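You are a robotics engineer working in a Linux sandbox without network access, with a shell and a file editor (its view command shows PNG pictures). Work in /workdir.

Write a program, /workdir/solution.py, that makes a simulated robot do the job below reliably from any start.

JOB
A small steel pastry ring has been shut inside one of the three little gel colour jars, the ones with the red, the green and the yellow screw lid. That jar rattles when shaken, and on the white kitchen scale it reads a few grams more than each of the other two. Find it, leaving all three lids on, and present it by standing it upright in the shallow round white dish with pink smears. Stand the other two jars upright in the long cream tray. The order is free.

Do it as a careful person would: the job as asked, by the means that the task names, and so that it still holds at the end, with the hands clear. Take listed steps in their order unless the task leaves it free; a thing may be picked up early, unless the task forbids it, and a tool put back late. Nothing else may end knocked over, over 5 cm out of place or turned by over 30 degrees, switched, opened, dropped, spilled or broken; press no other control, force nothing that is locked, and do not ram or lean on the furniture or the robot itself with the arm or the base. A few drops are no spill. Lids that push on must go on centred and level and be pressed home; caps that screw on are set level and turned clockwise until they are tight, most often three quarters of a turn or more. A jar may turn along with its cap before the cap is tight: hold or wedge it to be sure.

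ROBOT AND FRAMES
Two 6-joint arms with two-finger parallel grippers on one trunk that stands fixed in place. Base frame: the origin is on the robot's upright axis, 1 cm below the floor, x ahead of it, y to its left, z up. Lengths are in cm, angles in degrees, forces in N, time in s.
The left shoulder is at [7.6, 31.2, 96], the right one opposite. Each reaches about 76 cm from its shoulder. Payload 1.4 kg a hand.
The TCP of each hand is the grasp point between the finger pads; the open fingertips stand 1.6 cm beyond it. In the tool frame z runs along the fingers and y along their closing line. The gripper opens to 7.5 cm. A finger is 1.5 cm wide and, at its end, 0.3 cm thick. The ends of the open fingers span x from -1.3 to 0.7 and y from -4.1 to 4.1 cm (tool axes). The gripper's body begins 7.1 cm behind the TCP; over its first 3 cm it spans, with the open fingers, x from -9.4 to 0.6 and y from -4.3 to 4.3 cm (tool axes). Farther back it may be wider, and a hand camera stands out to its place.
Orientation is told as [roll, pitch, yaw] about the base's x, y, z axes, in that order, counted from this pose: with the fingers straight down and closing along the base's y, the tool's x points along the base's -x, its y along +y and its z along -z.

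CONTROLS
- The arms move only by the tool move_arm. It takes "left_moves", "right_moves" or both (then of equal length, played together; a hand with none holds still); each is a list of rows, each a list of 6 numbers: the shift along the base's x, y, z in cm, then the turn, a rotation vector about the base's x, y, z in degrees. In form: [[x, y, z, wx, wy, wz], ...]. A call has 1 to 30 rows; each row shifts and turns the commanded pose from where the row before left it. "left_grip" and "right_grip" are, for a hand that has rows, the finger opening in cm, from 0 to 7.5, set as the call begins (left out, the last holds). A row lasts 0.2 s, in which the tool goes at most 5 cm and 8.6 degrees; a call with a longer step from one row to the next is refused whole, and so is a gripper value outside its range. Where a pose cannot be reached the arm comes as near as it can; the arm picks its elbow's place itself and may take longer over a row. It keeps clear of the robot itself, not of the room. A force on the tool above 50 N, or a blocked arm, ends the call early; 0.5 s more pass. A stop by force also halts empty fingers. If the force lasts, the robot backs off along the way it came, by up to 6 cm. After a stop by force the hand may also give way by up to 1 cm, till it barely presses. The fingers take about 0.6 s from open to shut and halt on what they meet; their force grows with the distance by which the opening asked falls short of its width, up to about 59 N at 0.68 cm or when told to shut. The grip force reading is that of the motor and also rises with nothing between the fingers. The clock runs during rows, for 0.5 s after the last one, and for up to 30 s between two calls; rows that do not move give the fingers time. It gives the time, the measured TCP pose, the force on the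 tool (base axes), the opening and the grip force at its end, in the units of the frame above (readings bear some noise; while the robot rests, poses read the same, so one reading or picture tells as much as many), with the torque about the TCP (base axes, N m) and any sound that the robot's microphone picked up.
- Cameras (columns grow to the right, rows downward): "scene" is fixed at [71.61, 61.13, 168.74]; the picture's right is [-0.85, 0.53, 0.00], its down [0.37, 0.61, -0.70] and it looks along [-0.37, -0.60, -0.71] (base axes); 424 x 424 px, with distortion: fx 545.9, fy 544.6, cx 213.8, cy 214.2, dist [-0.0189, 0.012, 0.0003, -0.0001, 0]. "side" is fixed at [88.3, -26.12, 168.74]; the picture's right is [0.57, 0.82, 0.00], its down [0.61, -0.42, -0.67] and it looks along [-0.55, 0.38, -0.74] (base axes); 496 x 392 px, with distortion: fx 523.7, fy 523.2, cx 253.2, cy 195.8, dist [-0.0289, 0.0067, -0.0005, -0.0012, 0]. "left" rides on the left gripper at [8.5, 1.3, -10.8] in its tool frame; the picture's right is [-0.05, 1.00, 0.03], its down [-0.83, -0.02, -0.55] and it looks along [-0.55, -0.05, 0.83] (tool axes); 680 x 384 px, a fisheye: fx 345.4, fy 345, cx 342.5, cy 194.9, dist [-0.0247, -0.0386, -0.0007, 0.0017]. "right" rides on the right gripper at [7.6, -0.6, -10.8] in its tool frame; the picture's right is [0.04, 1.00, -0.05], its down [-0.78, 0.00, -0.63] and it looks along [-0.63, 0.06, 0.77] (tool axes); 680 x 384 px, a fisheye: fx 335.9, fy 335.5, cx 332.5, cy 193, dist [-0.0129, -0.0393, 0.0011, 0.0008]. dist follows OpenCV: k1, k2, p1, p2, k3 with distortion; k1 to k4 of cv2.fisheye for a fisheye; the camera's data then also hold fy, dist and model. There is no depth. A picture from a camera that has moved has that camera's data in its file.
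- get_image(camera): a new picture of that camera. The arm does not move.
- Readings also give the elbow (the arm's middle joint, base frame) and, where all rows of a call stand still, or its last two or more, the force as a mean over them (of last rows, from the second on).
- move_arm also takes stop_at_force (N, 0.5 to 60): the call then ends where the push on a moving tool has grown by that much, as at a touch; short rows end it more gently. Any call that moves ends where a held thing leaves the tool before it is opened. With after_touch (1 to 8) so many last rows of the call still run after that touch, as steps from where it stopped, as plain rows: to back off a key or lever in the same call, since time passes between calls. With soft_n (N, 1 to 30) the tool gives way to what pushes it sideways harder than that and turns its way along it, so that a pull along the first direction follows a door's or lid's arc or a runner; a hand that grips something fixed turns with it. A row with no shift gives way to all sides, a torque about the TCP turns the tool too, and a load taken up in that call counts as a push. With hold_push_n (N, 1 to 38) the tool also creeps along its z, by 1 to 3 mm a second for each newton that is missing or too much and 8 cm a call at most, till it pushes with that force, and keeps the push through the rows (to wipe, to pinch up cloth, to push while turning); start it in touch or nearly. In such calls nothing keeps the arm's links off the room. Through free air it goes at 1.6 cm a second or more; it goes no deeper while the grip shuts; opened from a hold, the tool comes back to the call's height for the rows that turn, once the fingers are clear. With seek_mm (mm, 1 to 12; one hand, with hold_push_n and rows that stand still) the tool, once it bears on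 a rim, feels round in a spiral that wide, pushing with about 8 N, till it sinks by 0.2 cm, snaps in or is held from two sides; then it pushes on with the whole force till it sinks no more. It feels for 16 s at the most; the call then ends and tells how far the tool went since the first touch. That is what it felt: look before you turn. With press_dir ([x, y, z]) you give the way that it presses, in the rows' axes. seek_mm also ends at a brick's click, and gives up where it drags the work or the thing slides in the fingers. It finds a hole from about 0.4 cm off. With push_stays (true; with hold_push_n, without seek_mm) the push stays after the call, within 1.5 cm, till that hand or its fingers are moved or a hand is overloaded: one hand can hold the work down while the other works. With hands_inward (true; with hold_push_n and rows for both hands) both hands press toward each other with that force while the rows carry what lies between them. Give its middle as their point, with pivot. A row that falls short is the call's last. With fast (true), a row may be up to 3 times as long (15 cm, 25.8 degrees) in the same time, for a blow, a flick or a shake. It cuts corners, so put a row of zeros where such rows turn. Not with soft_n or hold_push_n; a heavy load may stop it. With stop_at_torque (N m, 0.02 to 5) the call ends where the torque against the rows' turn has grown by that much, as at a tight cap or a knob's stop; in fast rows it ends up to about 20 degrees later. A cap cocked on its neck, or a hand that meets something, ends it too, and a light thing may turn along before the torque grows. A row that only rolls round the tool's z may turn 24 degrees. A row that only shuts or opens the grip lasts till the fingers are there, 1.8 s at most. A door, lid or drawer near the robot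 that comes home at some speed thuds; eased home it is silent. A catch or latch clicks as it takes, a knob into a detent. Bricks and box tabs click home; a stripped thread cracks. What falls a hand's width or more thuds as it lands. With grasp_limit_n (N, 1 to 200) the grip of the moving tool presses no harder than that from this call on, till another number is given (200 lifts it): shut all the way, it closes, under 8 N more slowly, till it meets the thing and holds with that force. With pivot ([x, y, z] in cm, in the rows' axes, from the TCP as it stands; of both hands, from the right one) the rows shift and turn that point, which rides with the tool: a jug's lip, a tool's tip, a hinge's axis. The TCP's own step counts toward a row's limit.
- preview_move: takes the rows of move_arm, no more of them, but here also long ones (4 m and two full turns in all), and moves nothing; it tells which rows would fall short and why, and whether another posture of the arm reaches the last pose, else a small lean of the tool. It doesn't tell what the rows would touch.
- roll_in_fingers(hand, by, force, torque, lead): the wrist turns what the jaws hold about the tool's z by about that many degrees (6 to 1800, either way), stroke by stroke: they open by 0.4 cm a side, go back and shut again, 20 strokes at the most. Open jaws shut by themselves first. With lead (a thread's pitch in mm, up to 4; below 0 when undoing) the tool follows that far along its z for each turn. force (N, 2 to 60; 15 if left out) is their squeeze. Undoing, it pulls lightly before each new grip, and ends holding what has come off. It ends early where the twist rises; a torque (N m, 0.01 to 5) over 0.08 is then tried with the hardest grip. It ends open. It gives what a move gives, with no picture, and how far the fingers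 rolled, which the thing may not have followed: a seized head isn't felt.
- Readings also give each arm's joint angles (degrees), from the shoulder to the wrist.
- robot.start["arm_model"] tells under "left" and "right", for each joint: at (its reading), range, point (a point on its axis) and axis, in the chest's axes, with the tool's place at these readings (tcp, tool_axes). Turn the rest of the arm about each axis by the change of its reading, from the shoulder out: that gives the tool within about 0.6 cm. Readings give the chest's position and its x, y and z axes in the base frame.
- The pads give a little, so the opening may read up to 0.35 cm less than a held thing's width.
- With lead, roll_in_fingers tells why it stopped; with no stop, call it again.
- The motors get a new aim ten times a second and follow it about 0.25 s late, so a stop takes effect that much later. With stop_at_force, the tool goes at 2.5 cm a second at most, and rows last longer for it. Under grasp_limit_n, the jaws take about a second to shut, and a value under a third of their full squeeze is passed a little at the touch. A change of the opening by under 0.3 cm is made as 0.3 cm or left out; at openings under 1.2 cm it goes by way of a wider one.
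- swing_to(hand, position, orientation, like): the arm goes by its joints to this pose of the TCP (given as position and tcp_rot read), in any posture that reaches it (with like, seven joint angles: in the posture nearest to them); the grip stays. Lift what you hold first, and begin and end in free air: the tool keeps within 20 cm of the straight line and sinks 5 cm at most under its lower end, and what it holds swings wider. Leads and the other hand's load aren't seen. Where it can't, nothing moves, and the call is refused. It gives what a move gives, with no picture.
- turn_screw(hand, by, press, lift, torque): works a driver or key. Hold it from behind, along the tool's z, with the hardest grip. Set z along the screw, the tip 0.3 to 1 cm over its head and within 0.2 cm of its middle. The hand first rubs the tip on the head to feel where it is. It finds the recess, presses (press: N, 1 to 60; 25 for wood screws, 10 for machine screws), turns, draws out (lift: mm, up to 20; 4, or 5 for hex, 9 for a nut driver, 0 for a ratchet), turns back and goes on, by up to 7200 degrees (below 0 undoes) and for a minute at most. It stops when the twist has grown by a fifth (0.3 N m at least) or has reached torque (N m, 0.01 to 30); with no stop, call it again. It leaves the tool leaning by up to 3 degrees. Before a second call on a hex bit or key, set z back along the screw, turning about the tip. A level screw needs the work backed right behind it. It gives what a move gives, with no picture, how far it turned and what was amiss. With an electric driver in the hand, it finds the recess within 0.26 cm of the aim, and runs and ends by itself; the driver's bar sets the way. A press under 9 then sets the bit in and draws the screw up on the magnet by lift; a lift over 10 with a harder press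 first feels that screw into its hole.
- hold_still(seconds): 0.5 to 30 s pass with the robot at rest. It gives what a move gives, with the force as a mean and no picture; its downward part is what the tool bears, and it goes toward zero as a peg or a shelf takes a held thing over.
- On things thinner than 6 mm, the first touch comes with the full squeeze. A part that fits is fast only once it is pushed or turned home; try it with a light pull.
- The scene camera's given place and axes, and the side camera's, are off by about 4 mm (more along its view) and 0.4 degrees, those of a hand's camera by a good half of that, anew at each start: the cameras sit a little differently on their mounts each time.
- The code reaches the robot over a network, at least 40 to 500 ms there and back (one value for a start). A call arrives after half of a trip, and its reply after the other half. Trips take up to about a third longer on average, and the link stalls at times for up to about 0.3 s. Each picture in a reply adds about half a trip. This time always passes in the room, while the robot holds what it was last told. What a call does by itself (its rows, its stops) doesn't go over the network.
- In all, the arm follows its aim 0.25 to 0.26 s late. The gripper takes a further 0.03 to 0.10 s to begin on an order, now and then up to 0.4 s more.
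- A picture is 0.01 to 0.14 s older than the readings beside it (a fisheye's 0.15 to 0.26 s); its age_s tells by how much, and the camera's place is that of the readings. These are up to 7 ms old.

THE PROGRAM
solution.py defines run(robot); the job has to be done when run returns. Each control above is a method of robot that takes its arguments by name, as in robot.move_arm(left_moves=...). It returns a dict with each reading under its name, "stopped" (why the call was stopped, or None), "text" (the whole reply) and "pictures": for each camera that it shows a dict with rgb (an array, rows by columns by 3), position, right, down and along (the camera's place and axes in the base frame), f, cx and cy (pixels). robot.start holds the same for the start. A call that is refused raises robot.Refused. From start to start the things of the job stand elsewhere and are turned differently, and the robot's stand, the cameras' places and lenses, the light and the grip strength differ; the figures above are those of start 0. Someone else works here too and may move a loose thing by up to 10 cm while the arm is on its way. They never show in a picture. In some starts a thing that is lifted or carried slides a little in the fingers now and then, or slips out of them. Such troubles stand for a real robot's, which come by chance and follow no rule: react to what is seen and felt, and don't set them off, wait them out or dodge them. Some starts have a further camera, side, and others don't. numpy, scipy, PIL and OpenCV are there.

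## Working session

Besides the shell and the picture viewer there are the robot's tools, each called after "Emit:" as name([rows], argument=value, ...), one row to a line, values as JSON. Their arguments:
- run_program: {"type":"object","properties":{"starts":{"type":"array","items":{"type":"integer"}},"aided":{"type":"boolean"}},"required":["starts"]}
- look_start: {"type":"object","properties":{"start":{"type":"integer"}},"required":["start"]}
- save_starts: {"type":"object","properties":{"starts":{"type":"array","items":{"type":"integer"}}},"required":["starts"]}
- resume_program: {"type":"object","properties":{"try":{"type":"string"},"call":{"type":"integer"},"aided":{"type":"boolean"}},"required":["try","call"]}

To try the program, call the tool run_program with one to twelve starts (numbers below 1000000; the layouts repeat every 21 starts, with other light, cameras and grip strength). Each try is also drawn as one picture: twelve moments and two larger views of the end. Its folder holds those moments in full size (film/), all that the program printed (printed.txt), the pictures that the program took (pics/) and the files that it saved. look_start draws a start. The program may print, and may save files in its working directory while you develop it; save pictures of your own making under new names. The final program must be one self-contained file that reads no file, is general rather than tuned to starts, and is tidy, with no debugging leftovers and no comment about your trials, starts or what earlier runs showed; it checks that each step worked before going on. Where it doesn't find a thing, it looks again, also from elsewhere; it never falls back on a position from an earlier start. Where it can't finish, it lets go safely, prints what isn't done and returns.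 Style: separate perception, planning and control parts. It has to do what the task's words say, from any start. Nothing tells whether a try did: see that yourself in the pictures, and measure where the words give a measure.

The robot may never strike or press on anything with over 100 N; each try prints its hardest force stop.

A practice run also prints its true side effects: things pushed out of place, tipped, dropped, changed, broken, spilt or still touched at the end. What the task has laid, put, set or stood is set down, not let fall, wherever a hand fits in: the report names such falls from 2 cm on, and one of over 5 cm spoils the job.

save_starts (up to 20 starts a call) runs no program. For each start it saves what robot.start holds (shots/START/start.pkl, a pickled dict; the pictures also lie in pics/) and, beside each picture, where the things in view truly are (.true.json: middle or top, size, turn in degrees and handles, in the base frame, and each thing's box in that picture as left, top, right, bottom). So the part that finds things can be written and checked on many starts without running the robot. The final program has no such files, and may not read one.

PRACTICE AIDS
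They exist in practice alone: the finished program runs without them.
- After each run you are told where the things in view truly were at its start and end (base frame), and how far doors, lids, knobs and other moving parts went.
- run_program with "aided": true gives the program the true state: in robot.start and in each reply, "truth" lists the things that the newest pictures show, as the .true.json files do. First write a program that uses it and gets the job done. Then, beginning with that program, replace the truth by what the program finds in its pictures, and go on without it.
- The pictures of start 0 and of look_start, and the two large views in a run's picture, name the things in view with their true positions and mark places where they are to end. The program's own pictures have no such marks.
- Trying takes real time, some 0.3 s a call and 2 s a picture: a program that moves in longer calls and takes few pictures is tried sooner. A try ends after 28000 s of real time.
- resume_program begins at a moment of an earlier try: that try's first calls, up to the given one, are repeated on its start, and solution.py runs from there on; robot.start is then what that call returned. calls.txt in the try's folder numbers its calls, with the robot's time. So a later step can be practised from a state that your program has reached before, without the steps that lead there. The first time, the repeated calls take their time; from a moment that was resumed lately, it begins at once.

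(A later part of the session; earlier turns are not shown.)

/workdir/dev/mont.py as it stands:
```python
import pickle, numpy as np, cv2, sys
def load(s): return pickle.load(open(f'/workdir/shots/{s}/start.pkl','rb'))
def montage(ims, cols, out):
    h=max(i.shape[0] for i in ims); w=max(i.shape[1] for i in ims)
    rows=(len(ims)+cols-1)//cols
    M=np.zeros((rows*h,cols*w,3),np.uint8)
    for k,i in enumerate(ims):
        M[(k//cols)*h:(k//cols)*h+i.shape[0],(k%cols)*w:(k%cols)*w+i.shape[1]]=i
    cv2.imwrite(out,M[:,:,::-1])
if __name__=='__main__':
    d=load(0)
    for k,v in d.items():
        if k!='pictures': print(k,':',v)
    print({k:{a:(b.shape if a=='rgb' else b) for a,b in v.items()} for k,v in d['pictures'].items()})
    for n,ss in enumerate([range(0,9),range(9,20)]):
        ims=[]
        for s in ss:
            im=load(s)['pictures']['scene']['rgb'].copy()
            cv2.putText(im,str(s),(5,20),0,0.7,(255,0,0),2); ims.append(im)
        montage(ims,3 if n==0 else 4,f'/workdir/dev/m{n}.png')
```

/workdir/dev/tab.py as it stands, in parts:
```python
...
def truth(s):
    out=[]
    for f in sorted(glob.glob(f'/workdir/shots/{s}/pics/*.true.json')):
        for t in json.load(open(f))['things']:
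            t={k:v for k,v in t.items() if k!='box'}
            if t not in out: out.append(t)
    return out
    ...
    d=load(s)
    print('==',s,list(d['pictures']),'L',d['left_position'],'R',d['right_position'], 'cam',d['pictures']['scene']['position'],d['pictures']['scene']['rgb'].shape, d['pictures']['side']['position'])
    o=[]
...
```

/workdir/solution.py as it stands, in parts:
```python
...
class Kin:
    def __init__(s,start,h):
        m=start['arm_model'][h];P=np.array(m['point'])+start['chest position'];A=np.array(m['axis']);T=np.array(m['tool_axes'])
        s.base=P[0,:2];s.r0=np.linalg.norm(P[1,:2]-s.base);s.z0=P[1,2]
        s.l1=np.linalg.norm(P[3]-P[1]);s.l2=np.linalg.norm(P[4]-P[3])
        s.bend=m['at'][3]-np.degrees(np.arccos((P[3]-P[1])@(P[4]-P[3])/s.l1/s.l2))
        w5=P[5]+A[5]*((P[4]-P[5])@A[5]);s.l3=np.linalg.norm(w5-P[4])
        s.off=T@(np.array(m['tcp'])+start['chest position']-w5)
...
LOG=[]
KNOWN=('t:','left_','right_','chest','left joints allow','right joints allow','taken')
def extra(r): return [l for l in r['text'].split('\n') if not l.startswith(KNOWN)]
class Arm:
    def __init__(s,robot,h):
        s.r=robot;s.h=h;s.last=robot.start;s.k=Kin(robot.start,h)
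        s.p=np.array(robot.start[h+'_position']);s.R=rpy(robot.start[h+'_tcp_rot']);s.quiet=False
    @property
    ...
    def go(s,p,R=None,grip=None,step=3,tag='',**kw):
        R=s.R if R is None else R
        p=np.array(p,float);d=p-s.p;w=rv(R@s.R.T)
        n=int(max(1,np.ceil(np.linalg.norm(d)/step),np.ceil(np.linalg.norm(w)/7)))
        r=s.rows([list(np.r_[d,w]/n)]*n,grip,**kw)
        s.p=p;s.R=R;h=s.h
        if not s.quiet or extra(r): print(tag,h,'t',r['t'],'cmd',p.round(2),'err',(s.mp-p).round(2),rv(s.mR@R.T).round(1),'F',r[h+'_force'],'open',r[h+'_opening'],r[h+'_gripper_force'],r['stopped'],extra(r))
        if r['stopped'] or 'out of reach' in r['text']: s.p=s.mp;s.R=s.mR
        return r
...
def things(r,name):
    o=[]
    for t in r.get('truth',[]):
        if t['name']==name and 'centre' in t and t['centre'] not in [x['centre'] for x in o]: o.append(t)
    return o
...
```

Emit:
run_program(starts=[9], aided=true)

```text
start 9: the program ran to its end; ended at 125 s after 47 calls; force stops 0; side effects: none; picture: runs/009_start9/film.png
truly, at the start (base frame, cm): gel color jar middle [51.3, -19.8, 91.4], turned -96.0 degrees; pot tray top [40.4, 9.9, 89.6], turned 97.0 degrees; gel color jar middle [53.7, 0.1, 91.4], turned -107.0 degrees; gel color jar middle [54.7, -10.3, 91.4], turned -113.0 degrees; mixing dish middle [41.7, -13.1, 90.1], turned 101.0 degrees; kitchen scale tare button middle [34.5, -37.8, 91.3], slid to -0.0 (shut 0.0, open 0.2); pot tray middle [40.4, 9.9, 90.0], turned 97.0 degrees; teaspoon middle [42.4, -51.2, 90.1], turned 31.0 degrees; kitchen scale middle [43.6, -33.3, 90.2], turned -96.0 degrees; bag of sugar middle [50.6, 30.8, 57.8], turned -79.0 degrees; jar lid middle [53.7, 0.1, 93.3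], turned -107.0 degrees; jar lid middle [51.3, -19.8, 93.3], turned -96.0 degrees; left island cupboard door middle [41.8, 42.2, 49.9], turned to 0.0 degrees (shut 0.0, open 108.0); right island cupboard door middle [39.3, 13.5, 49.9], turned to 0.0 degrees (shut 0.0, open 108.0); top supply cabinet drawer middle [55.4, -31.7, 76.5], slid to 0.0 (shut 0.0, open 47.5)
truly, at the end (base frame, cm): gel color jar middle [51.3, -19.8, 91.4], turned -96.0 degrees; pot tray top [40.4, 9.9, 89.6], turned 97.0 degrees; gel color jar middle [53.7, 0.1, 91.4], turned -107.0 degrees; gel color jar middle [55.1, -9.5, 91.4], turned -111.0 degrees; mixing dish middle [41.7, -13.1, 90.1], turned 101.0 degrees; jar lid middle [55.1, -9.5, 93.3], turned -111.0 degrees; jar lid middle [51.3, -19.8, 93.3], turned -96.0 degrees; jar lid middle [53.7, 0.1, 93.3], turned -107.0 degrees; fine brush middle [69.8, -19.4, 89.6], turned 72.0 degrees; kitchen scale middle [43.6, -33.3, 90.2], turned -96.0 degrees; pot tray middle [40.4, 9.9, 90.0], turned 97.0 degrees; wide brush middle [71.6, -28.5, 90.0], turned 82.0 degrees; top supply cabinet drawer middle [55.4, -31.7, 76.5], slid to 0.0 (shut 0.0, open 47.5); kitchen scale tare button middle [34.5, -37.8, 91.3], slid to -0.0 (shut 0.0, open 0.2); modelling tool middle [73.0, -39.2, 89.9], turned 114.0 degrees; second supply cabinet drawer middle [55.4, -31.7, 62.3], slid to 0.0 (shut 0.0, open 47.5)
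truly, parts that move: kitchen scale tare button slides from 0 (shut) to 2 (open) mm: -0 at the start, -0 to -0 on the way, -0 at the end; left island cupboard door turns from 0 (shut) to 108 (open) degrees: 0 at the start, 0 to 0 on the way, 0 at the end; right island cupboard door turns from 0 (shut) to 108 (open) degrees: 0 at the start, 0 to 0 on the way, 0 at the end; top supply cabinet drawer slides from 0 (shut) to 475 (open) mm: 0 at the start, 0 to 0 on the way, 0 at the end; second supply cabinet drawer slides from 0 (shut) to 475 (open) mm: 0 at the start, 0 to 0 on the way, 0 at the end
JAR [ 54.7 -10.3  91.4] 25 3.34 [([51.3, -19.8, 91.4], 0), ([53.7, 0.1, 91.4], 0), ([53.4, -10.1, 93.4], 2)]
shake y14q 0.6 3.28 [] [] None
shake y14z 0.6 3.04 ['left_mean force', 'right_mean force'] [] None
shake y29 0.6 2.89 [] [] None
shake y5q 0.7 2.89 [] [] None
shake z14q 6.5 2.89 [] [] None
shake z14z 8.3 2.89 ['left_mean force', 'right_mean force'] [] None
shake zw 0.6 2.89 [] [] None
shake zw2 0.7 2.89 [] [] None
shake side x 0.6 2.89 [] [] None
shake side y 0.7 2.89 [] [] None
shake over 0.6 2.89 ['left_mean force', 'right_mean force'] [] None
shake up y 0.6 2.89 [] [] None
shake back 0.6 2.89 [] [] None
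```

```bash
mkdir -p /workdir/dev/src; cd /workdir/dev/src
cat > a_model.py <<'E'
"""Find the gel colour jar that hides the ring by weighing the jars, stand it in the dish and the others in the tray.

The file has five parts: the model of the things, perception, planning, control and the job's own logic.
Lengths are in cm and angles in degrees, in the robot's base frame.
"""
from dataclasses import dataclass, field, replace

import cv2
import numpy as np
from scipy import ndimage, optimize
from scipy.spatial.transform import Rotation

# ======================================================================================================
# Model of the things
# ======================================================================================================

UP = np.array([0.0, 0.0, 1.0])
FINGERS_DOWN = np.diag([-1.0, 1.0, -1.0])
HANDS = ("left", "right")
COLOURS = ("red", "green", "yellow")

JAR_RADIUS = 1.8
JAR_HEIGHT = 4.5
LID_RADIUS = 1.5
LID_LEVEL = 3.9  # where the fingers take the lid, above the jar's foot


class Setback(Exception):
    """A step did not work; the job looks at the counter anew and goes on from what it sees."""


def unit(v):
    return v / np.linalg.norm(v, axis=-1, keepdims=True)


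def heading(azimuth):
    """Level unit vector at this azimuth."""
    a = np.radians(azimuth)
    return np.stack([np.cos(a), np.sin(a), np.zeros_like(a)], axis=-1)


def azimuth_of(v):
    return np.degrees(np.arctan2(v[..., 1], v[..., 0]))


def turn_matrix(turn):
    return Rotation.from_rotvec(turn, degrees=True).as_matrix()


def turn_between(axes_from, axes_to):
    return Rotation.from_matrix(axes_to @ axes_from.T).as_rotvec(degrees=True)


def tool_axes(azimuth, pitch):
    """Tool axes (columns) with a level closing line and the fingers raised by pitch toward azimuth."""
    azimuth, pitch = np.broadcast_arrays(azimuth, np.radians(pitch))
    ahead, sin, cos = heading(azimuth), np.sin(pitch)[..., None], np.cos(pitch)[..., None]
    return np.stack([-cos * ahead - sin * UP, np.cross(UP, ahead), sin * ahead - cos * UP], axis=-1)


@dataclass(frozen=True)
class Pose:
    position: np.ndarray
    axes: np.ndarray

    def shifted(self, shift):
        return Pose(self.position + shift, self.axes)

    def toward(self, other, share):
        return Pose(self.position + share * (other.position - self.position),
                    turn_matrix(share * turn_between(self.axes, other.axes)) @ self.axes)

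    def gap_to(self, other):
        """Distance and angle to another pose."""
        return np.linalg.norm(other.position - self.position), np.linalg.norm(turn_between(self.axes, other.axes))


@dataclass(frozen=True)
class Shape:
    """A low, wide thing whose outline is a rectangle with round corners."""
    half_length: float
    half_width: float
    corner: float
    rim: float  # height of the outline
    floor: float  # height at which a jar stands on it
    wall: float  # width of the raised border


SHAPES = {
    "dish": Shape(4.95, 4.95, 4.95, 1.4, 0.3, 1.6),
    "tray": Shape(10.75, 5.75, 1.0, 1.4, 0.3, 0.8),
    "scale": Shape(11.0, 8.5, 2.0, 1.8, 1.8, 0.5),
}


@dataclass(frozen=True)
class Flat:
    """The dish, the tray or the scale as it stands; yaw is the azimuth of its long side."""
    shape: Shape
    centre: np.ndarray
    yaw: float

    def _axes(self):
        return heading(np.array([self.yaw, self.yaw + 90.0]))[:, :2]

    def to_base(self, local):
        return self.centre + np.asarray(local, float) @ self._axes()

    def to_local(self, points):
        return (points[..., :2] - self.centre) @ self._axes().T

    def outside_by(self, points):
        """Signed level distance from the outline, negative within it."""
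        s = self.shape
        d = np.abs(self.to_local(points)) - [s.half_length - s.corner, s.half_width - s.corner]
        return np.linalg.norm(np.maximum(d, 0), axis=-1) + np.minimum(d.max(axis=-1), 0) - s.corner


@dataclass(frozen=True)
class Jar:
    middle: np.ndarray
    axis: np.ndarray  # from the foot to the lid

    def at_level(self, level):
        return self.middle + (level - JAR_HEIGHT / 2) * self.axis

    @property
    def foot(self):
        return self.at_level(0.0)

    @property
    def lid(self):
        return self.at_level(LID_LEVEL)

    @property
    def tilt(self):
        return np.degrees(np.arccos(np.clip(self.axis[2], -1, 1)))


@dataclass
class World:
    counter: float = None  # height of the counter's top
    jars: dict = field(default_factory=dict)
    flats: dict = field(default_factory=dict)

    def flat_under(self, point, margin=0.0):
        """Name of the flat thing that has this point at least margin within its outline, or None."""
        return next((name for name, flat in self.flats.items() if flat.outside_by(point) < -margin), None)

    def floor_at(self, point):
        name = self.flat_under(point)
        return self.counter + (SHAPES[name].floor if name else 0.0)

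    def without(self, colour):
        return replace(self, jars={c: jar for c, jar in self.jars.items() if c != colour})


E
cat > c_plan.py <<'E'
# ======================================================================================================
# Planning
# ======================================================================================================

OPENING = 5.8  # finger opening on the way to and from a jar
CARRY_HEIGHT = 3.5  # of a carried jar's foot over the counter: above the rims, yet low
PITCHES = np.arange(10.0, 59.0, 2.0)
SWINGS = np.array([0.0, -12.0, 12.0, -25.0, 25.0, -40.0, 40.0, -60.0, 60.0])  # hand's azimuth against the arm's
EXTRA_MOVE_COST = 5.0


class ArmGeometry:
    """What one arm can reach, and the room that its hand takes up."""

    def __init__(self, start, hand):
        model = start["arm_model"][hand]
        points = np.array(model["point"]) + start["chest position"]
        shoulder, elbow, wrist = points[1], points[3], points[4]
        yaw_axis = np.array(model["axis"][5])
        knuckle = points[5] + yaw_axis * ((wrist - points[5]) @ yaw_axis)
        self.base = points[0] * [1, 1, 0]
        self.shoulder = np.array([np.linalg.norm((shoulder - self.base)[:2]), shoulder[2]])
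        self.links = [np.linalg.norm(v) for v in (elbow - shoulder, wrist - elbow, knuckle - wrist)]
        self.elbow_straight = model["at"][3] - np.degrees(np.arccos(unit(elbow - shoulder) @ unit(wrist - elbow)))
        self.tcp_offset = np.array(model["tool_axes"]) @ (np.array(model["tcp"]) + start["chest position"] - knuckle)
        self.ranges = np.array(model["range"])[[1, 3, 4, 5, 6]]
        pose, picture = reported_pose(start, hand), start["pictures"][hand]
        self.lens = pose.axes.T @ (picture["position"] - pose.position)
        self.gaze = pose.axes.T @ picture["along"]

    def azimuth(self, point):
        return azimuth_of(point[..., :2] - self.base[:2])

    def reaches(self, position, axes, spare=1.0):
        """Whether the poses lie within the joints' ranges, with more to spare the larger spare is."""
        upper, fore, last = self.links
        knuckle = position - axes @ self.tcp_offset - self.base
        out = heading(azimuth_of(knuckle))
        tool_x, tool_z = axes[..., 0], axes[..., 2]
        pitch = np.arctan2((tool_z * out).sum(-1), -tool_z[..., 2])
        yaw = np.arcsin(np.clip((tool_z * np.cross(UP, out)).sum(-1), -1, 1))
        unrolled = -np.cos(pitch)[..., None] * out - np.sin(pitch)[..., None] * UP
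        roll = np.arctan2((tool_x * np.cross(tool_z, unrolled)).sum(-1), (tool_x * unrolled).sum(-1))
        ahead = (knuckle * out).sum(-1) - self.shoulder[0] - last * np.sin(pitch)
        above = knuckle[..., 2] - self.shoulder[1] + last * np.cos(pitch)
        span = np.hypot(ahead, above)
        bend = np.arccos(np.clip((span ** 2 - upper ** 2 - fore ** 2) / (2 * upper * fore), -1, 1))
        lean = np.arctan2(ahead, above) - np.arctan2(fore * np.sin(bend), upper + fore * np.cos(bend))
        elbow = bend + np.radians(self.elbow_straight)
        joints = np.degrees(np.stack([lean, elbow, np.pi - pitch - lean - elbow, yaw + np.pi / 2, roll], axis=-1))
        within = (joints > self.ranges[:, 0] + 3 * spare) & (joints < self.ranges[:, 1] - 3 * spare)
        return within.all(axis=-1) & (span < upper + fore - 0.5 * spare)

    def hand_balls(self, opening):
        """Balls (x, y, z, radius in tool axes) that cover the fingers, the gripper's body and the camera."""
        balls = []
        for side in (-1, 1):
            for x, z, radius in ((0.2, 1.3, 0.3), (-0.6, 1.3, 0.3), (0.2, 0.2, 0.45), (-1.3, 0.2, 0.4),
                                 (0.0, -1.2, 0.7), (-2.2, -1.2, 0.5), (-0.3, -2.8, 1.0), (-3.6, -2.8, 0.7),
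                                 (-0.6, -4.6, 1.35), (-6.0, -4.6, 0.9)):
                balls.append([x, side * (opening / 2 + radius), z, radius])
            balls += [[-8.4, side * y, -8.1, 1.3] for y in (1.1, 3.3)]
        camera = self.lens - 1.1 * self.gaze
        balls += [[*camera, 1.7], [*(camera - [2.5, 0, 0]), 0.8], [-10.0, 0.0, -16.5, 3.5]]
        return np.array(balls)


def reported_pose(reply, hand):
    turn = Rotation.from_euler("xyz", reply[hand + "_tcp_rot"], degrees=True).as_matrix()
    return Pose(np.array(reply[hand + "_position"], float), turn @ FINGERS_DOWN)


def free_room(world, points):
    """Distance from each point to the nearest known thing, the counter included."""
    height = points[..., 2] - world.counter
    room = height
    for flat in world.flats.values():
        s, outside = flat.shape, flat.outside_by(points)
        off_wall = np.maximum(np.abs(outside + s.wall / 2) - s.wall / 2, 0)
        room = np.minimum(room, np.hypot(off_wall, np.maximum(height - s.rim, 0)))
        room = np.minimum(room, np.hypot(np.maximum(outside, 0), np.maximum(height - s.floor, 0)))
    for jar in world.jars.values():
        along = (points - jar.middle) @ jar.axis
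        across = np.linalg.norm(points - jar.middle - along[..., None] * jar.axis, axis=-1)
        radius = np.where(along > 0.2, LID_RADIUS, JAR_RADIUS)
        room = np.minimum(room, np.hypot(np.maximum(across - radius, 0), np.maximum(np.abs(along) - JAR_HEIGHT / 2, 0)))
    return room


def stand_off(geometry, position, rise):
    """A point on the hand's way to and from a grasp: higher by rise, and nearer to the arm's base."""
    return position + rise * (UP - 0.6 * heading(geometry.azimuth(position)))


def pose_costs(geometry, world, position, axes, opening=OPENING):
    """How awkward it is to take or leave a jar with the TCP at position, for each of the tool axes."""
    balls = geometry.hand_balls(opening)
    offsets = np.swapaxes(axes @ balls[:, :3].T, -1, -2)
    lifted = position + (world.counter + CARRY_HEIGHT - world.floor_at(position)) * UP
    way = [stand_off(geometry, position, rise) for rise in (0.0, 1.5, 3.0)]
    room = np.min([(free_room(world, p + offsets) - balls[:, 3]).min(axis=-1) for p in way], axis=0)
    reached = [np.all([geometry.reaches(p, axes, spare) for p in (way[0], way[-1], lifted)], axis=0)
               for spare in (0.8, 1.6, 2.6)]
    cost = 12.0 * np.maximum(1.3 - room, 0) ** 2 + 2.0 * ~reached[1] + 0.7 * ~reached[2]
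    return np.where(reached[0] & (room > 0.15), cost, np.inf)


def upright_costs(geometry, world, spot, pitches=PITCHES):
    """For a jar that stands at spot: the least cost at each pitch, and the hand's azimuth that gives it."""
    position = np.append(spot[:2], world.floor_at(spot) + LID_LEVEL)
    azimuths = geometry.azimuth(position) + SWINGS
    cost = pose_costs(geometry, world, position, tool_axes(azimuths, pitches[:, None]))
    cost = cost + (SWINGS / 45.0) ** 2 + (np.maximum(pitches[:, None] - 15.0, 0) / 25.0) ** 2
    return cost.min(axis=1), azimuths[cost.argmin(axis=1)]


def keeps_apart(world, spot, distance):
    return all(np.linalg.norm(spot[:2] - jar.middle[:2]) > distance for jar in world.jars.values())


def spots_on(world, name):
    """Free places for a jar on a flat thing, each with a cost that grows away from the best ones."""
    flat = world.flats[name]
    if name == "dish":
        local = [((0.0, 0.0), 0.0)]
    elif name == "tray":
        local = [((s, 0.0), ((abs(s) - 4.5) / 1.8) ** 2) for s in np.arange(-6.0, 6.1, 1.5)]
    else:
        local = [((s, t), (s * s + t * t) / 16.0) for s in (-3.5, 0.0, 3.5) for t in (-3.5, 0.0, 3.5)]
    return [(flat.to_base(p), cost) for p, cost in local if keeps_apart(world, flat.to_base(p), 5.5)]


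def spots_on_counter(world, bare):
    """Those of the bare points of the counter where a jar can wait, with a cost for being near to other things."""
    room = free_room(replace(world, counter=world.counter - 50.0, flats={}),
                     np.column_stack([bare, np.full(len(bare), world.counter + 1.0)])) - 2.0
    for flat in world.flats.values():
        room = np.minimum(room, flat.outside_by(bare))
    return [(p, max(4.2 - r, 0) ** 2) for p, r in zip(bare, room) if r > JAR_RADIUS + 1.0]


@dataclass(frozen=True)
class Move:
    """One hand takes a jar and stands it on the flat thing named by goal, or at spot on the counter."""
    cost: float
    hand: str
    axes: np.ndarray
    goal: str
    spot: np.ndarray


def plan_move(geometries, world, colour, goal, bare):
    """The next move that brings a jar toward its goal: straight there, or to where a new grasp gets it there."""
    others = world.without(colour)

    def costs_at(spot):
        return {hand: upright_costs(geometries[hand], others, spot) for hand in HANDS}

    def best_move(taking, leaving, name):
        moves = []
        for spot, spot_cost, costs in leaving:
            for hand in HANDS:
                total = taking[hand][0] + costs[hand][0] + spot_cost
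                k = total.argmin()
                moves.append(Move(total[k], hand, tool_axes(taking[hand][1][k], PITCHES[k]), name, spot))
        return min(moves, key=lambda move: move.cost, default=Move(np.inf, None, None, name, None))

    here = costs_at(world.jars[colour].middle)
    ends = [(spot, cost, costs_at(spot)) for spot, cost in spots_on(others, goal)] if goal else []
    best = best_move(here, ends, goal)
    if best.cost > EXTRA_MOVE_COST:
        for spot, cost in spots_on_counter(others, bare):
            stop = costs_at(spot)
            first = best_move(here, [(spot, cost, stop)], None)
            total = first.cost + (EXTRA_MOVE_COST + best_move(stop, ends, goal).cost if goal else 0.0)
            if total < best.cost:
                best = replace(first, cost=total)
    return best if np.isfinite(best.cost) else None


def plan_release(geometry, world, spots, pitch):
    """The best of the spots for a jar that is held at this pitch, with the tool axes there; None if none will do."""
    options = []
    for spot, spot_cost in spots:
        cost, azimuth = upright_costs(geometry, world, spot, np.array([pitch]))
        options.append((cost[0] + spot_cost, spot, tool_axes(azimuth[0], pitch)))
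    best = min(options, key=lambda option: option[0], default=(np.inf,))
    return best[1:] if np.isfinite(best[0]) else None


def plan_carry(geometry, world, begin, end):
    """Poses from begin to end, by way of one more if that keeps the hand and its jar off the other jars."""
    balls = geometry.hand_balls(2 * LID_RADIUS)
    shares = np.linspace(0.0, 1.0, 25)
    axes = np.array([begin.toward(end, share).axes for share in shares])
    offsets = np.swapaxes(axes @ balls[:, :3].T, -1, -2)
    halfway = begin.toward(end, 0.5)

    def cost(via):
        corners = np.array([begin.position, via.position, end.position])
        way = np.column_stack([np.interp(shares, [0.0, 0.5, 1.0], c) for c in corners.T])
        tight = np.maximum(1.5 - (free_room(world, way[:, None] + offsets) - balls[:, 3]).min(axis=1), 0)
        for jar in world.jars.values():
            gap = np.linalg.norm(way[:, :2] - jar.middle[:2], axis=1) - 2 * JAR_RADIUS
            tight = np.maximum(tight, 2.5 - gap)
        length = np.linalg.norm(np.diff(corners, axis=0), axis=1)
        return (length.sum() + 0.2 * np.ptp(length) + 30.0 * tight.max() ** 2 + 3.0 * (tight ** 2).sum()
                + 200.0 * (~geometry.reaches(way, axes, 0.5)).sum())

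    steps = np.arange(-16.0, 16.1, 2.0)
    return [min((halfway.shifted([x, y, 0.0]) for x in steps for y in steps), key=cost), end]


def within_reach(geometry, pose, spare=1.0):
    """The pose, with the fingers raised outward as far as the arm needs to get there."""
    across = np.cross(heading(geometry.azimuth(pose.position)), UP)
    for angle in np.arange(0.0, 60.0, 1.0):
        axes = turn_matrix(angle * across) @ pose.axes
        if geometry.reaches(pose.position, axes, spare):
            return Pose(pose.position, axes)
    raise Setback("a place is out of the arm's reach")


def lookout_pose(geometry, swing=30.0, rise=20.0):
    """A pose beside the work, rise above the shoulder, from which the hand's camera overlooks the counter."""
    side = np.sign(geometry.base[1])
    position = geometry.base + [19.0, 7.0 * side, geometry.shoulder[1] + rise]
    return within_reach(geometry, Pose(position, tool_axes(-side * swing, 1.7 * rise - 2.0)), 2.0)


E
cat > d_ctl.py <<'E'
# ======================================================================================================
# Control
# ======================================================================================================

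GRIP_FORCE = 30.0
ROW_TIME = 0.2
FREE_SPEED, CARRY_SPEED, NEAR_SPEED = 18.0, 8.0, 5.0  # cm a second


class Arm:
    """Moves one arm to poses in the base frame and keeps its newest readings."""

    def __init__(self, robot, hand):
        self.robot, self.hand, self.reply = robot, hand, robot.start
        self.geometry = ArmGeometry(robot.start, hand)
        self.command = self.pose

    @property
    def pose(self):
        return reported_pose(self.reply, self.hand)

    @property
    def opening(self):
        return self.reply[self.hand + "_opening"]

    @property
    def holds_jar(self):
        return 2.0 < self.opening < 2 * JAR_RADIUS + 0.4 and self.reply[self.hand + "_gripper_force"] > 5.0

    def _send(self, rows, **options):
        self.reply = self.robot.move_arm(**{self.hand + "_moves": np.asarray(rows, float).tolist()}, **options)

    def grip(self, opening):
        self._send(np.zeros((1, 6)), grasp_limit_n=GRIP_FORCE, **{self.hand + "_grip": opening})

    def _steps(self, poses, speed):
        last = self.command
        for pose in poses:
            distance, angle = last.gap_to(pose)
            count = int(np.ceil(max(distance / (speed * ROW_TIME), angle / min(0.5 * speed, 6.0), 1)))
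            yield from (last.toward(pose, (k + 1) / count) for k in range(count))
            last = pose

    def follow(self, poses, speed):
        """Goes through the poses on straight lines."""
        steps = [self.command, *self._steps(poses, speed)]
        rows = [np.append(b.position - a.position, turn_between(a.axes, b.axes)) for a, b in zip(steps, steps[1:])]
        for first in range(0, len(rows), 30):
            self._send(rows[first:first + 30])
            self.command = steps[min(first + 30, len(rows))]
            distance, angle = self.command.gap_to(self.pose)
            if self.reply["stopped"] or "out of reach" in self.reply["text"] or distance > 3.0 or angle > 8.0:
                self.command = self.pose
                raise Setback(f"the {self.hand} arm stopped short ({self.reply['stopped'] or 'pose not reached'})")

    def travel(self, poses):
        """Goes through the poses with an empty hand, whose fingers rise wherever the wrist needs it."""
        self.follow([within_reach(self.geometry, step, 0.6) for step in self._steps(poses, FREE_SPEED)],
                    1.05 * FREE_SPEED)

    def settle(self, pose, tolerance=0.15):
        """Takes out what the joints' friction has left between the hand and the pose."""
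        for _ in range(3):
            now = self.pose
            distance, angle = now.gap_to(pose)
            aim = Pose(self.command.position + pose.position - now.position, pose.axes @ now.axes.T @ self.command.axes)
            if (distance < tolerance and angle < 1.5) or aim.gap_to(pose)[0] > 2.2:
                return
            if not self.geometry.reaches(aim.position, aim.axes, 0.1):
                return
            self.follow([aim], NEAR_SPEED)

    def lower_to_touch(self, lowest):
        """Goes down in small steps until the hand no longer follows; False if it gets below lowest first."""
        step, lag = 0.35, 0.0
        while self.pose.position[2] > lowest:
            before = self.pose.position[2]
            self.follow([self.command.shifted(-step * UP)], NEAR_SPEED)
            sunk = before - self.pose.position[2]
            lag = lag + step - sunk if sunk < 0.7 * step else 0.0
            if lag > 0.5:
                return True
        return False


E
cat > ../stub_job.py <<'E'
import pickle
LOG=[]
KNOWN=('t:','left_','right_','chest','left joints allow','right joints allow','taken')
class Rec:
    def __init__(s,robot):
        s.robot=robot;s.start=robot.start;s.Refused=robot.Refused;s.last=robot.start;s.tag='start';s.truth={};s.note(robot.start)
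    def note(s,r):
        LOG.append((s.tag,r))
        for t in r.get('truth',[]):
            if 'centre' in t and t['name'] in('mixing dish','pot tray','kitchen scale'):
                n=t['name'].split()[1]
                if n in s.truth and np.linalg.norm(np.subtract(s.truth[n]['centre'],t['centre']))>0.25: print('  MOVED',n,s.truth[n]['centre'],t['centre'],s.tag,s.last['t'],s.last['left_position'],s.last['right_position'])
                s.truth[n]=t
        js=[]
        for t in r.get('truth',[]):
            if t['name']=='gel color jar' and t['centre'] not in [j['centre'] for j in js]: js.append(t)
        if len(js)==3: s.truth['jars']=dict(zip(('red','yellow','green'),js))
        s.js=js
    def move_arm(s,**kw):
        r=s.last=s.robot.move_arm(**kw);s.note(r)
        x=[l for l in r['text'].split('\n') if not l.startswith(KNOWN)]
        if x or r['stopped']: print('  TEXT',r['t'],s.tag,x,r['stopped'],[(j['centre'],j['tilt']) for j in s.js])
        return r
    def get_image(s,camera):
        r=s.robot.get_image(camera=camera);s.note(r);return r
def run(robot):
    robot=Rec(robot)
    try: job(robot)
    finally: pickle.dump(LOG,open('log.pkl','wb'))
def job(robot):
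    arms={h:Arm(robot,h) for h in HANDS};geo={h:a.geometry for h,a in arms.items()}
    def world():
        T=robot.truth;w=World(T['dish']['foot_top_z'][0])
        for n in SHAPES: w.flats[n]=Flat(SHAPES[n],np.array(T[n]['centre'][:2]),T[n]['yaw']+(90 if n=='scale' else 0))
        for c,t in T['jars'].items(): w.jars[c]=Jar(np.array(t['centre'])+0.15*UP,UP)
        return w
    def pics(tag,cams):
        robot.tag=tag
        for c in cams:
            if c in robot.start['pictures']: robot.get_image(camera=c)
    for a in arms.values():
        p=a.pose
        a.travel([p.shifted(max(0,101-p.position[2])*UP),lookout_pose(a.geometry)])
    pics('survey',['left','right','side','scene'])
    w=world()
    hull=cv2.convexHull(np.array([f.centre for f in w.flats.values()]+[j.middle[:2] for j in w.jars.values()],np.float32))
    bare=np.array([(x,y) for x in np.arange(30,75,2.) for y in np.arange(-30,30,2.) if cv2.pointPolygonTest(hull,(x,y),True)>-1])
    order=sorted(COLOURS,key=lambda c:w.jars[c].middle[1])
    todo=[(order[0],'scale'),(order[0],'tray'),(order[1],'scale'),(order[1],'dish'),(order[2],'scale'),(order[2],'tray')]
    for n in range(14):
        w=world()
        if any(t['tilt']>30 for t in robot.truth['jars'].values()): print('FALLEN');return
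        while todo and w.flat_under(w.jars[todo[0][0]].middle,2.2)==todo[0][1]: todo.pop(0)
        if not todo: return
        c,goal=todo[0]
        m=plan_move(geo,w,c,goal,bare)
        if m is None: print('NO PLAN',c,goal);return
        a=arms[m.hand];g=a.geometry;pitch=np.degrees(np.arccos(-m.axes[2,2]))
        print(robot.last['t'],c,goal,m.hand,m.goal,m.spot.round(1),'cost %.1f pitch %.0f'%(m.cost,pitch))
        try:
            lid=w.jars[c].lid;robot.tag='go'
            a.travel([Pose(stand_off(g,lid,7.5),m.axes)]);pics('high '+c,[a.hand])
            if np.linalg.norm(world().jars[c].lid-lid)>1: raise Setback('jar moved %s %s'%(lid,world().jars[c].lid))
            a.travel([Pose(stand_off(g,lid,3),m.axes)]);pics('pre '+c,[a.hand])
            if np.linalg.norm(world().jars[c].lid-lid)>1: raise Setback('jar moved late %s %s'%(lid,world().jars[c].lid))
            P=Pose(lid,m.axes);a.follow([P],NEAR_SPEED);a.settle(P);pics('at '+c,[a.hand])
            a.grip(0);o=a.opening
            z=w.counter+CARRY_HEIGHT+LID_LEVEL;robot.tag='lift'
            P=Pose(np.r_[lid[:2],z],m.axes);a.follow([P],NEAR_SPEED);a.settle(P,0.4);pics('held '+c,[a.hand])
            off=lambda:(min((np.array(j['centre'])+1.8*UP-a.pose.position for j in robot.js),key=np.linalg.norm).round(1),min(robot.js,key=lambda j:np.linalg.norm(j['centre']-a.pose.position))['tilt'],a.opening)
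            o1=off()
            for k in range(3):
                w=world().without(c)
                rel=plan_release(g,w,spots_on(w,m.goal) if m.goal else [(m.spot,0)],pitch) or plan_release(g,w,spots_on_counter(w,bare),pitch)
                E=Pose(np.r_[rel[0],z],rel[1])
                if k and E.gap_to(P)[0]<0.5: break
                robot.tag='carry';a.follow(plan_carry(g,w,P,E),CARRY_SPEED);P=E;ez=a.pose.position[2]-z
                pics('hover %s %s'%(c,m.goal),['scene',a.hand])
            o2=off();zt=w.floor_at(rel[0])+LID_LEVEL;robot.tag='lower'
            P=Pose(np.r_[rel[0],zt+1.0],rel[1]);a.follow([P],NEAR_SPEED);a.settle(P,0.3)
            ok=a.lower_to_touch(zt-1.5)
            print('    grip',o,'held',*o1,'hover',*o2,'ez %.1f touch %.2f'%(ez,a.pose.position[2]-zt),ok,*off())
            robot.tag='release';a.grip(OPENING)
        except Setback as e:
            print('  SETBACK',e);a.grip(OPENING)
        P=a.pose
        a.follow([within_reach(g,Pose(stand_off(g,P.position,3),P.axes),.3)],NEAR_SPEED)
        way=[Pose(stand_off(g,P.position,7.5),P.axes)]
        w=world()
        if m.goal=='scale':
            d=np.r_[w.flats['scale'].to_base([-8.5,0]),w.counter+11]
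            a.travel(way+[Pose(d,tool_axes(g.azimuth(d),0.))]);way=[];pics('display '+c,[a.hand])
        robot.tag='back';a.travel(way+[lookout_pose(g)])
        pics('survey',['left','right','scene'])
E
cd ..; cat src/a_model.py src/c_plan.py src/d_ctl.py stub_job.py > ../solution.py; python3 -c "
import sys;sys.path.insert(0,'..')
from solution import *
from mont import *
g=ArmGeometry(load(0),'right');p=lookout_pose(g);print(p,g.lens)"
```

```text
Pose(position=array([ 25.  , -37.  , 115.99]), axes=array([[-0.47658642, -0.4324316 ,  0.76542034],
       [-0.51901949,  0.84113178,  0.15203976],
       [-0.70956617, -0.32480799, -0.62531242]])) [  7.51897571  -0.72806434 -10.88312118]
```

Emit:
run_program(starts=[2,15], aided=true)

```text
start 2: the program ran to its end; ended at 219 s after 178 calls; force stops 0; side effects: none; picture: runs/010_start2/film.png
truly, at the start (base frame, cm): gel color jar middle [53.5, 5.4, 91.2], turned -105.0 degrees; pot tray top [41.3, 6.4, 89.4], turned -85.0 degrees; gel color jar middle [52.0, -3.2, 91.2], turned -84.0 degrees; gel color jar middle [53.7, -10.1, 91.2], turned -68.0 degrees; mixing dish middle [38.6, -13.0, 89.9], turned 110.0 degrees; kitchen scale tare button middle [43.3, -39.5, 91.1], slid to -0.0 (shut 0.0, open 0.2); kitchen scale middle [51.0, -32.8, 90.0], turned -82.0 degrees; top supply cabinet drawer middle [57.9, -25.4, 76.3], slid to 0.0 (shut 0.0, open 47.5); jar lid middle [53.7, -10.1, 93.1], turned -68.0 degrees; teaspoon middle [54.2, -52.9, 89.9], turned 7.0 degrees; jar lid middle [52.0, -3.2, 93.1], turned -84.0 degrees; pot tray middle [41.3, 6.4, 89.8], turned -85.0 degrees; second supply cabinet drawer middle [57.9, -25.4, 62.1], slid to 0.0 (shut 0.0, open 47.5); wide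 brush middle [73.9, -20.9, 89.8], turned 91.0 degrees; jar lid middle [53.5, 5.4, 93.1], turned -105.0 degrees
truly, at the end (base frame, cm): gel color jar middle [40.8, 12.5, 91.6], turned -94.0 degrees; pot tray top [41.3, 6.4, 89.4], turned -85.0 degrees; gel color jar middle [38.7, -11.9, 91.6], turned -87.0 degrees; gel color jar middle [41.5, 3.3, 91.6], turned -52.0 degrees; mixing dish middle [38.6, -13.0, 89.9], turned 110.0 degrees; kitchen scale tare button middle [43.3, -39.5, 91.1], slid to -0.0 (shut 0.0, open 0.2); jar lid middle [40.8, 12.5, 93.5], turned -94.0 degrees; jar lid middle [38.7, -11.9, 93.5], turned -87.0 degrees; kitchen scale middle [51.0, -32.8, 90.0], turned -82.0 degrees; pot tray middle [41.3, 6.4, 89.8], turned -85.0 degrees; jar lid middle [41.5, 3.3, 93.5], turned -52.0 degrees
truly, parts that move: kitchen scale tare button slides from 0 (shut) to 2 (open) mm: -0 at the start, -0 to -0 on the way, -0 at the end; top supply cabinet drawer slides from 0 (shut) to 475 (open) mm: 0 at the start, 0 to 0 on the way, 0 at the end; second supply cabinet drawer slides from 0 (shut) to 475 (open) mm: 0 at the start, 0 to 0 on the way, 0 at the end
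7.0 green scale right scale [ 51.  -32.8] cost 0.3 pitch 24
    grip 2.92 held [-0.1  0.6 -0.1] 0 2.92 hover [-0.8  0.   0.1] 1 2.92 ez -0.5 touch -0.12 True [-0.7 -0.   0.2] 1 2.92
40.9 green tray right tray [41.7  1.9] cost 0.0 pitch 16
    grip 2.92 held [-0.1 -0.1  0.1] 0 2.92 hover [-0.3  1.3  0.1] 0 2.92 ez 0.1 touch 0.02 True [-0.2  1.4  0.2] 1 2.92
76.2 yellow scale right scale [ 51.  -32.8] cost 0.5 pitch 28
    grip 2.92 held [-0.   1.   0.5] 0 2.92 hover [-0.4 -0.   0.7] 0 2.92 ez -0.6 touch -0.75 True [-0.3 -0.1  0.8] 3 2.92
116.5 yellow dish right dish [ 38.6 -13. ] cost 0.1 pitch 16
    grip 2.92 held [ 0.1 -0.2  0.1] 0 2.92 hover [-0.1  0.9  0.2] 1 2.92 ez -0.3 touch -0.09 True [-0.1  0.9  0.3] 0 2.92
146.5 red scale right scale [ 51.  -32.8] cost 2.0 pitch 40
    grip 2.95 held [-0.3  0.9  0.2] 0 2.92 hover [-0.6 -0.   0.4] 1 2.92 ez -0.6 touch 0.40 True [-0.6 -0.   0.5] 1 2.92
183.0 red tray right tray [40.9 10.9] cost 0.7 pitch 30
    grip 2.92 held [-0.  -0.2  0.1] 0 2.92 hover [-0.2  1.5 -0.2] 2 2.92 ez -0.8 touch 0.15 True [-0.2  1.5  0. ] 1 2.92

start 15: the program ran to its end; ended at 301 s after 277 calls; force stops 0; side effects: none; picture: runs/010_start15/film.png
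truly, at the start (base frame, cm): gel color jar middle [65.9, -5.6, 93.0], turned -99.0 degrees; pot tray top [53.9, 17.9, 91.2], turned 99.0 degrees; gel color jar middle [67.9, 15.2, 93.0], turned -77.0 degrees; gel color jar middle [65.9, 3.7, 93.0], turned -94.0 degrees; mixing dish middle [52.4, -7.2, 91.6], turned 156.0 degrees; pot tray middle [53.9, 17.9, 91.6], turned 99.0 degrees; kitchen scale tare button middle [59.9, -31.5, 92.8], slid to -0.0 (shut 0.0, open 0.2); kitchen scale middle [66.7, -23.9, 91.8], turned -75.0 degrees; teaspoon middle [62.0, -47.3, 91.6], turned 8.0 degrees; jar lid middle [67.9, 15.2, 94.9], turned -77.0 degrees; top supply cabinet drawer middle [71.9, -18.8, 78.0], slid to 0.0 (shut 0.0, open 47.5); jar lid middle [65.9, -5.6, 94.9], turned -99.0 degrees; jar lid middle [65.9, 3.7, 94.9], turned -94.0 degrees; right island cupboard door middle [50.7, 24.1, 51.5], turned to 0.0 degrees (shut 0.0, open 108.0); second supply cabinet drawer middle [71.9, -18.8, 63.8], slid to 0.0 (shut 0.0, open 47.5); left island cupboard door middle [49.8, 52.9, 51.5], turned to 0.0 degrees (shut 0.0, open 108.0)
truly, at the end (base frame, cm): gel color jar middle [55.5, 13.4, 93.4], turned -81.0 degrees; pot tray top [53.9, 17.9, 91.2], turned 99.0 degrees; gel color jar middle [53.8, 22.1, 93.4], turned -76.0 degrees; gel color jar middle [59.8, -9.4, 93.4], turned -114.0 degrees; mixing dish middle [59.4, -9.1, 91.6], turned 157.0 degrees; jar lid middle [53.8, 22.1, 95.3], turned -76.0 degrees; kitchen scale tare button middle [59.9, -31.5, 92.8], slid to -0.0 (shut 0.0, open 0.2); pot tray middle [53.9, 17.9, 91.6], turned 99.0 degrees; jar lid middle [55.5, 13.4, 95.3], turned -81.0 degrees
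truly, parts that move: kitchen scale tare button slides from 0 (shut) to 2 (open) mm: -0 at the start, -0 to -0 on the way, -0 at the end; top supply cabinet drawer slides from 0 (shut) to 475 (open) mm: 0 at the start, 0 to 0 on the way, 0 at the end; right island cupboard door turns from 0 (shut) to 108 (open) degrees: 0 at the start, 0 to 0 on the way, 0 at the end; second supply cabinet drawer slides from 0 (shut) to 475 (open) mm: 0 at the start, 0 to 0 on the way, 0 at the end; left island cupboard door turns from 0 (shut) to 108 (open) degrees: 0 at the start, 0 to 0 on the way, 0 at the end
7.2 red scale right scale [ 66.7 -23.9] cost 5.1 pitch 52
    grip 2.9 held [ 0.2 -0.3  0.2] 1 2.9 hover [-0.  -0.   0.3] 2 2.9 ez -1.3 touch 0.84 True [ 0.1 -0.   0.2] 2 2.9
38.2 red tray right tray [54.6 13.5] cost 5.4 pitch 56
    grip 2.88 held [ 0.  -0.4  0.5] 1 2.88 hover [ 0.4 -0.4  0.1] 1 2.88 ez 0.2 touch 0.15 True [ 0.4 -0.5 -0. ] 2 2.88
73.3 green scale left None [52.  2.] cost 13.0 pitch 54
    grip 2.92 held [-0.1  0.  -0.1] 1 2.92 hover [-0.1  0.3 -0.2] 2 2.92 ez -1.2 touch 0.12 True [ 0.   0.3 -0.1] 1 2.92
101.3 green scale right scale [ 63.3 -24.8] cost 2.5 pitch 38
  MOVED dish [52.4, -7.2, 91.6] [57.6, -8.6, 91.6] high green 106.5 [25.11, 37.19, 115.83] [50.57, 0.92, 97.9]
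  MOVED dish [57.6, -8.6, 91.6] [59.0, -9.0, 91.6] pre green 106.5 [25.11, 37.19, 115.83] [50.57, 0.92, 97.9]
  MOVED dish [59.0, -9.0, 91.6] [59.3, -9.1, 91.6] pre green 108.2 [25.11, 37.19, 115.83] [52.0, 1.95, 95.03]
    grip 3.11 held [ 0.4 -0.2  0.8] 1 3.11 hover [ 0.3 -0.2  1.1] 1 3.11 ez 0.2 touch -1.00 True [ 0.3 -0.   1.1] 2 3.11
136.9 green dish right dish [59.3 -9.1] cost 2.0 pitch 40
    grip 2.9 held [ 0.  -0.4  0.3] 1 2.9 hover [ 0.1 -0.4  0.2] 1 2.9 ez -0.4 touch -0.05 True [ 0.1 -0.4  0.2] 1 2.9
169.3 yellow scale left None [52. -2.] cost 11.8 pitch 52
    grip 2.9 held [-0.   0.1  0.2] 0 2.9 hover [-0.1  0.2 -0. ] 2 2.9 ez -1.0 touch -0.03 True [0.2 0.3 0. ] 2 2.9
202.6 yellow scale right scale [ 63.3 -24.8] cost 2.5 pitch 38
    grip 2.9 held [ 0.1 -0.3  0.3] 0 2.9 hover [ 0.1 -0.1  0.5] 0 2.9 ez 0.3 touch -0.44 True [ 0.1 -0.1  0.4] 1 2.9
235.9 yellow tray right None [52.  2.] cost 7.9 pitch 40
    grip 2.92 held [ 0.2 -0.4  0.6] 1 2.92 hover [ 0.3 -0.4  0.3] 1 2.92 ez 0.2 touch -0.13 True [ 0.3 -0.4  0.1] 1 2.92
268.8 yellow tray left tray [53.2 22.3] cost 0.9 pitch 32
    grip 2.92 held [0.1 0.  0.5] 0 2.92 hover [-0.1 -0.1  0.7] 0 2.92 ez 0.1 touch -0.60 True [-0.1 -0.1  0.7] 2 2.92
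```

```bash
cd /workdir/dev; cat > show.py <<'E'
import sys
from mont import *
def log(run): return pickle.load(open(f'/workdir/runs/{run}/log.pkl','rb'))
def pics(run,tag,cams=('left','right')):
    return [(t,c,r) for t,r in log(run) for c in r['pictures'] if t.startswith(tag) and c in cams]
def up(c,r): 
    im=r['pictures'][c]['rgb']
    return (im[::-1,::-1] if c in('left','right') else im).copy()
E
python3 - <<'E'
from show import *
ims=[]
for run in('010_start2','010_start15'):
    ims+=[up(c,r) for t,c,r in pics(run,'survey')[:1]+pics(run,'display')[:1]+pics(run,'hover')[1:2]+[p for p in pics(run,'hover') if 'dish' in p[0]][:1]]
montage(ims,2,'m0.png')
E
du -sh ../runs; df -h /workdir | tail -1
```

```text
254M	../runs
/dev/vda        252G  1.8G   80G   3% /
```

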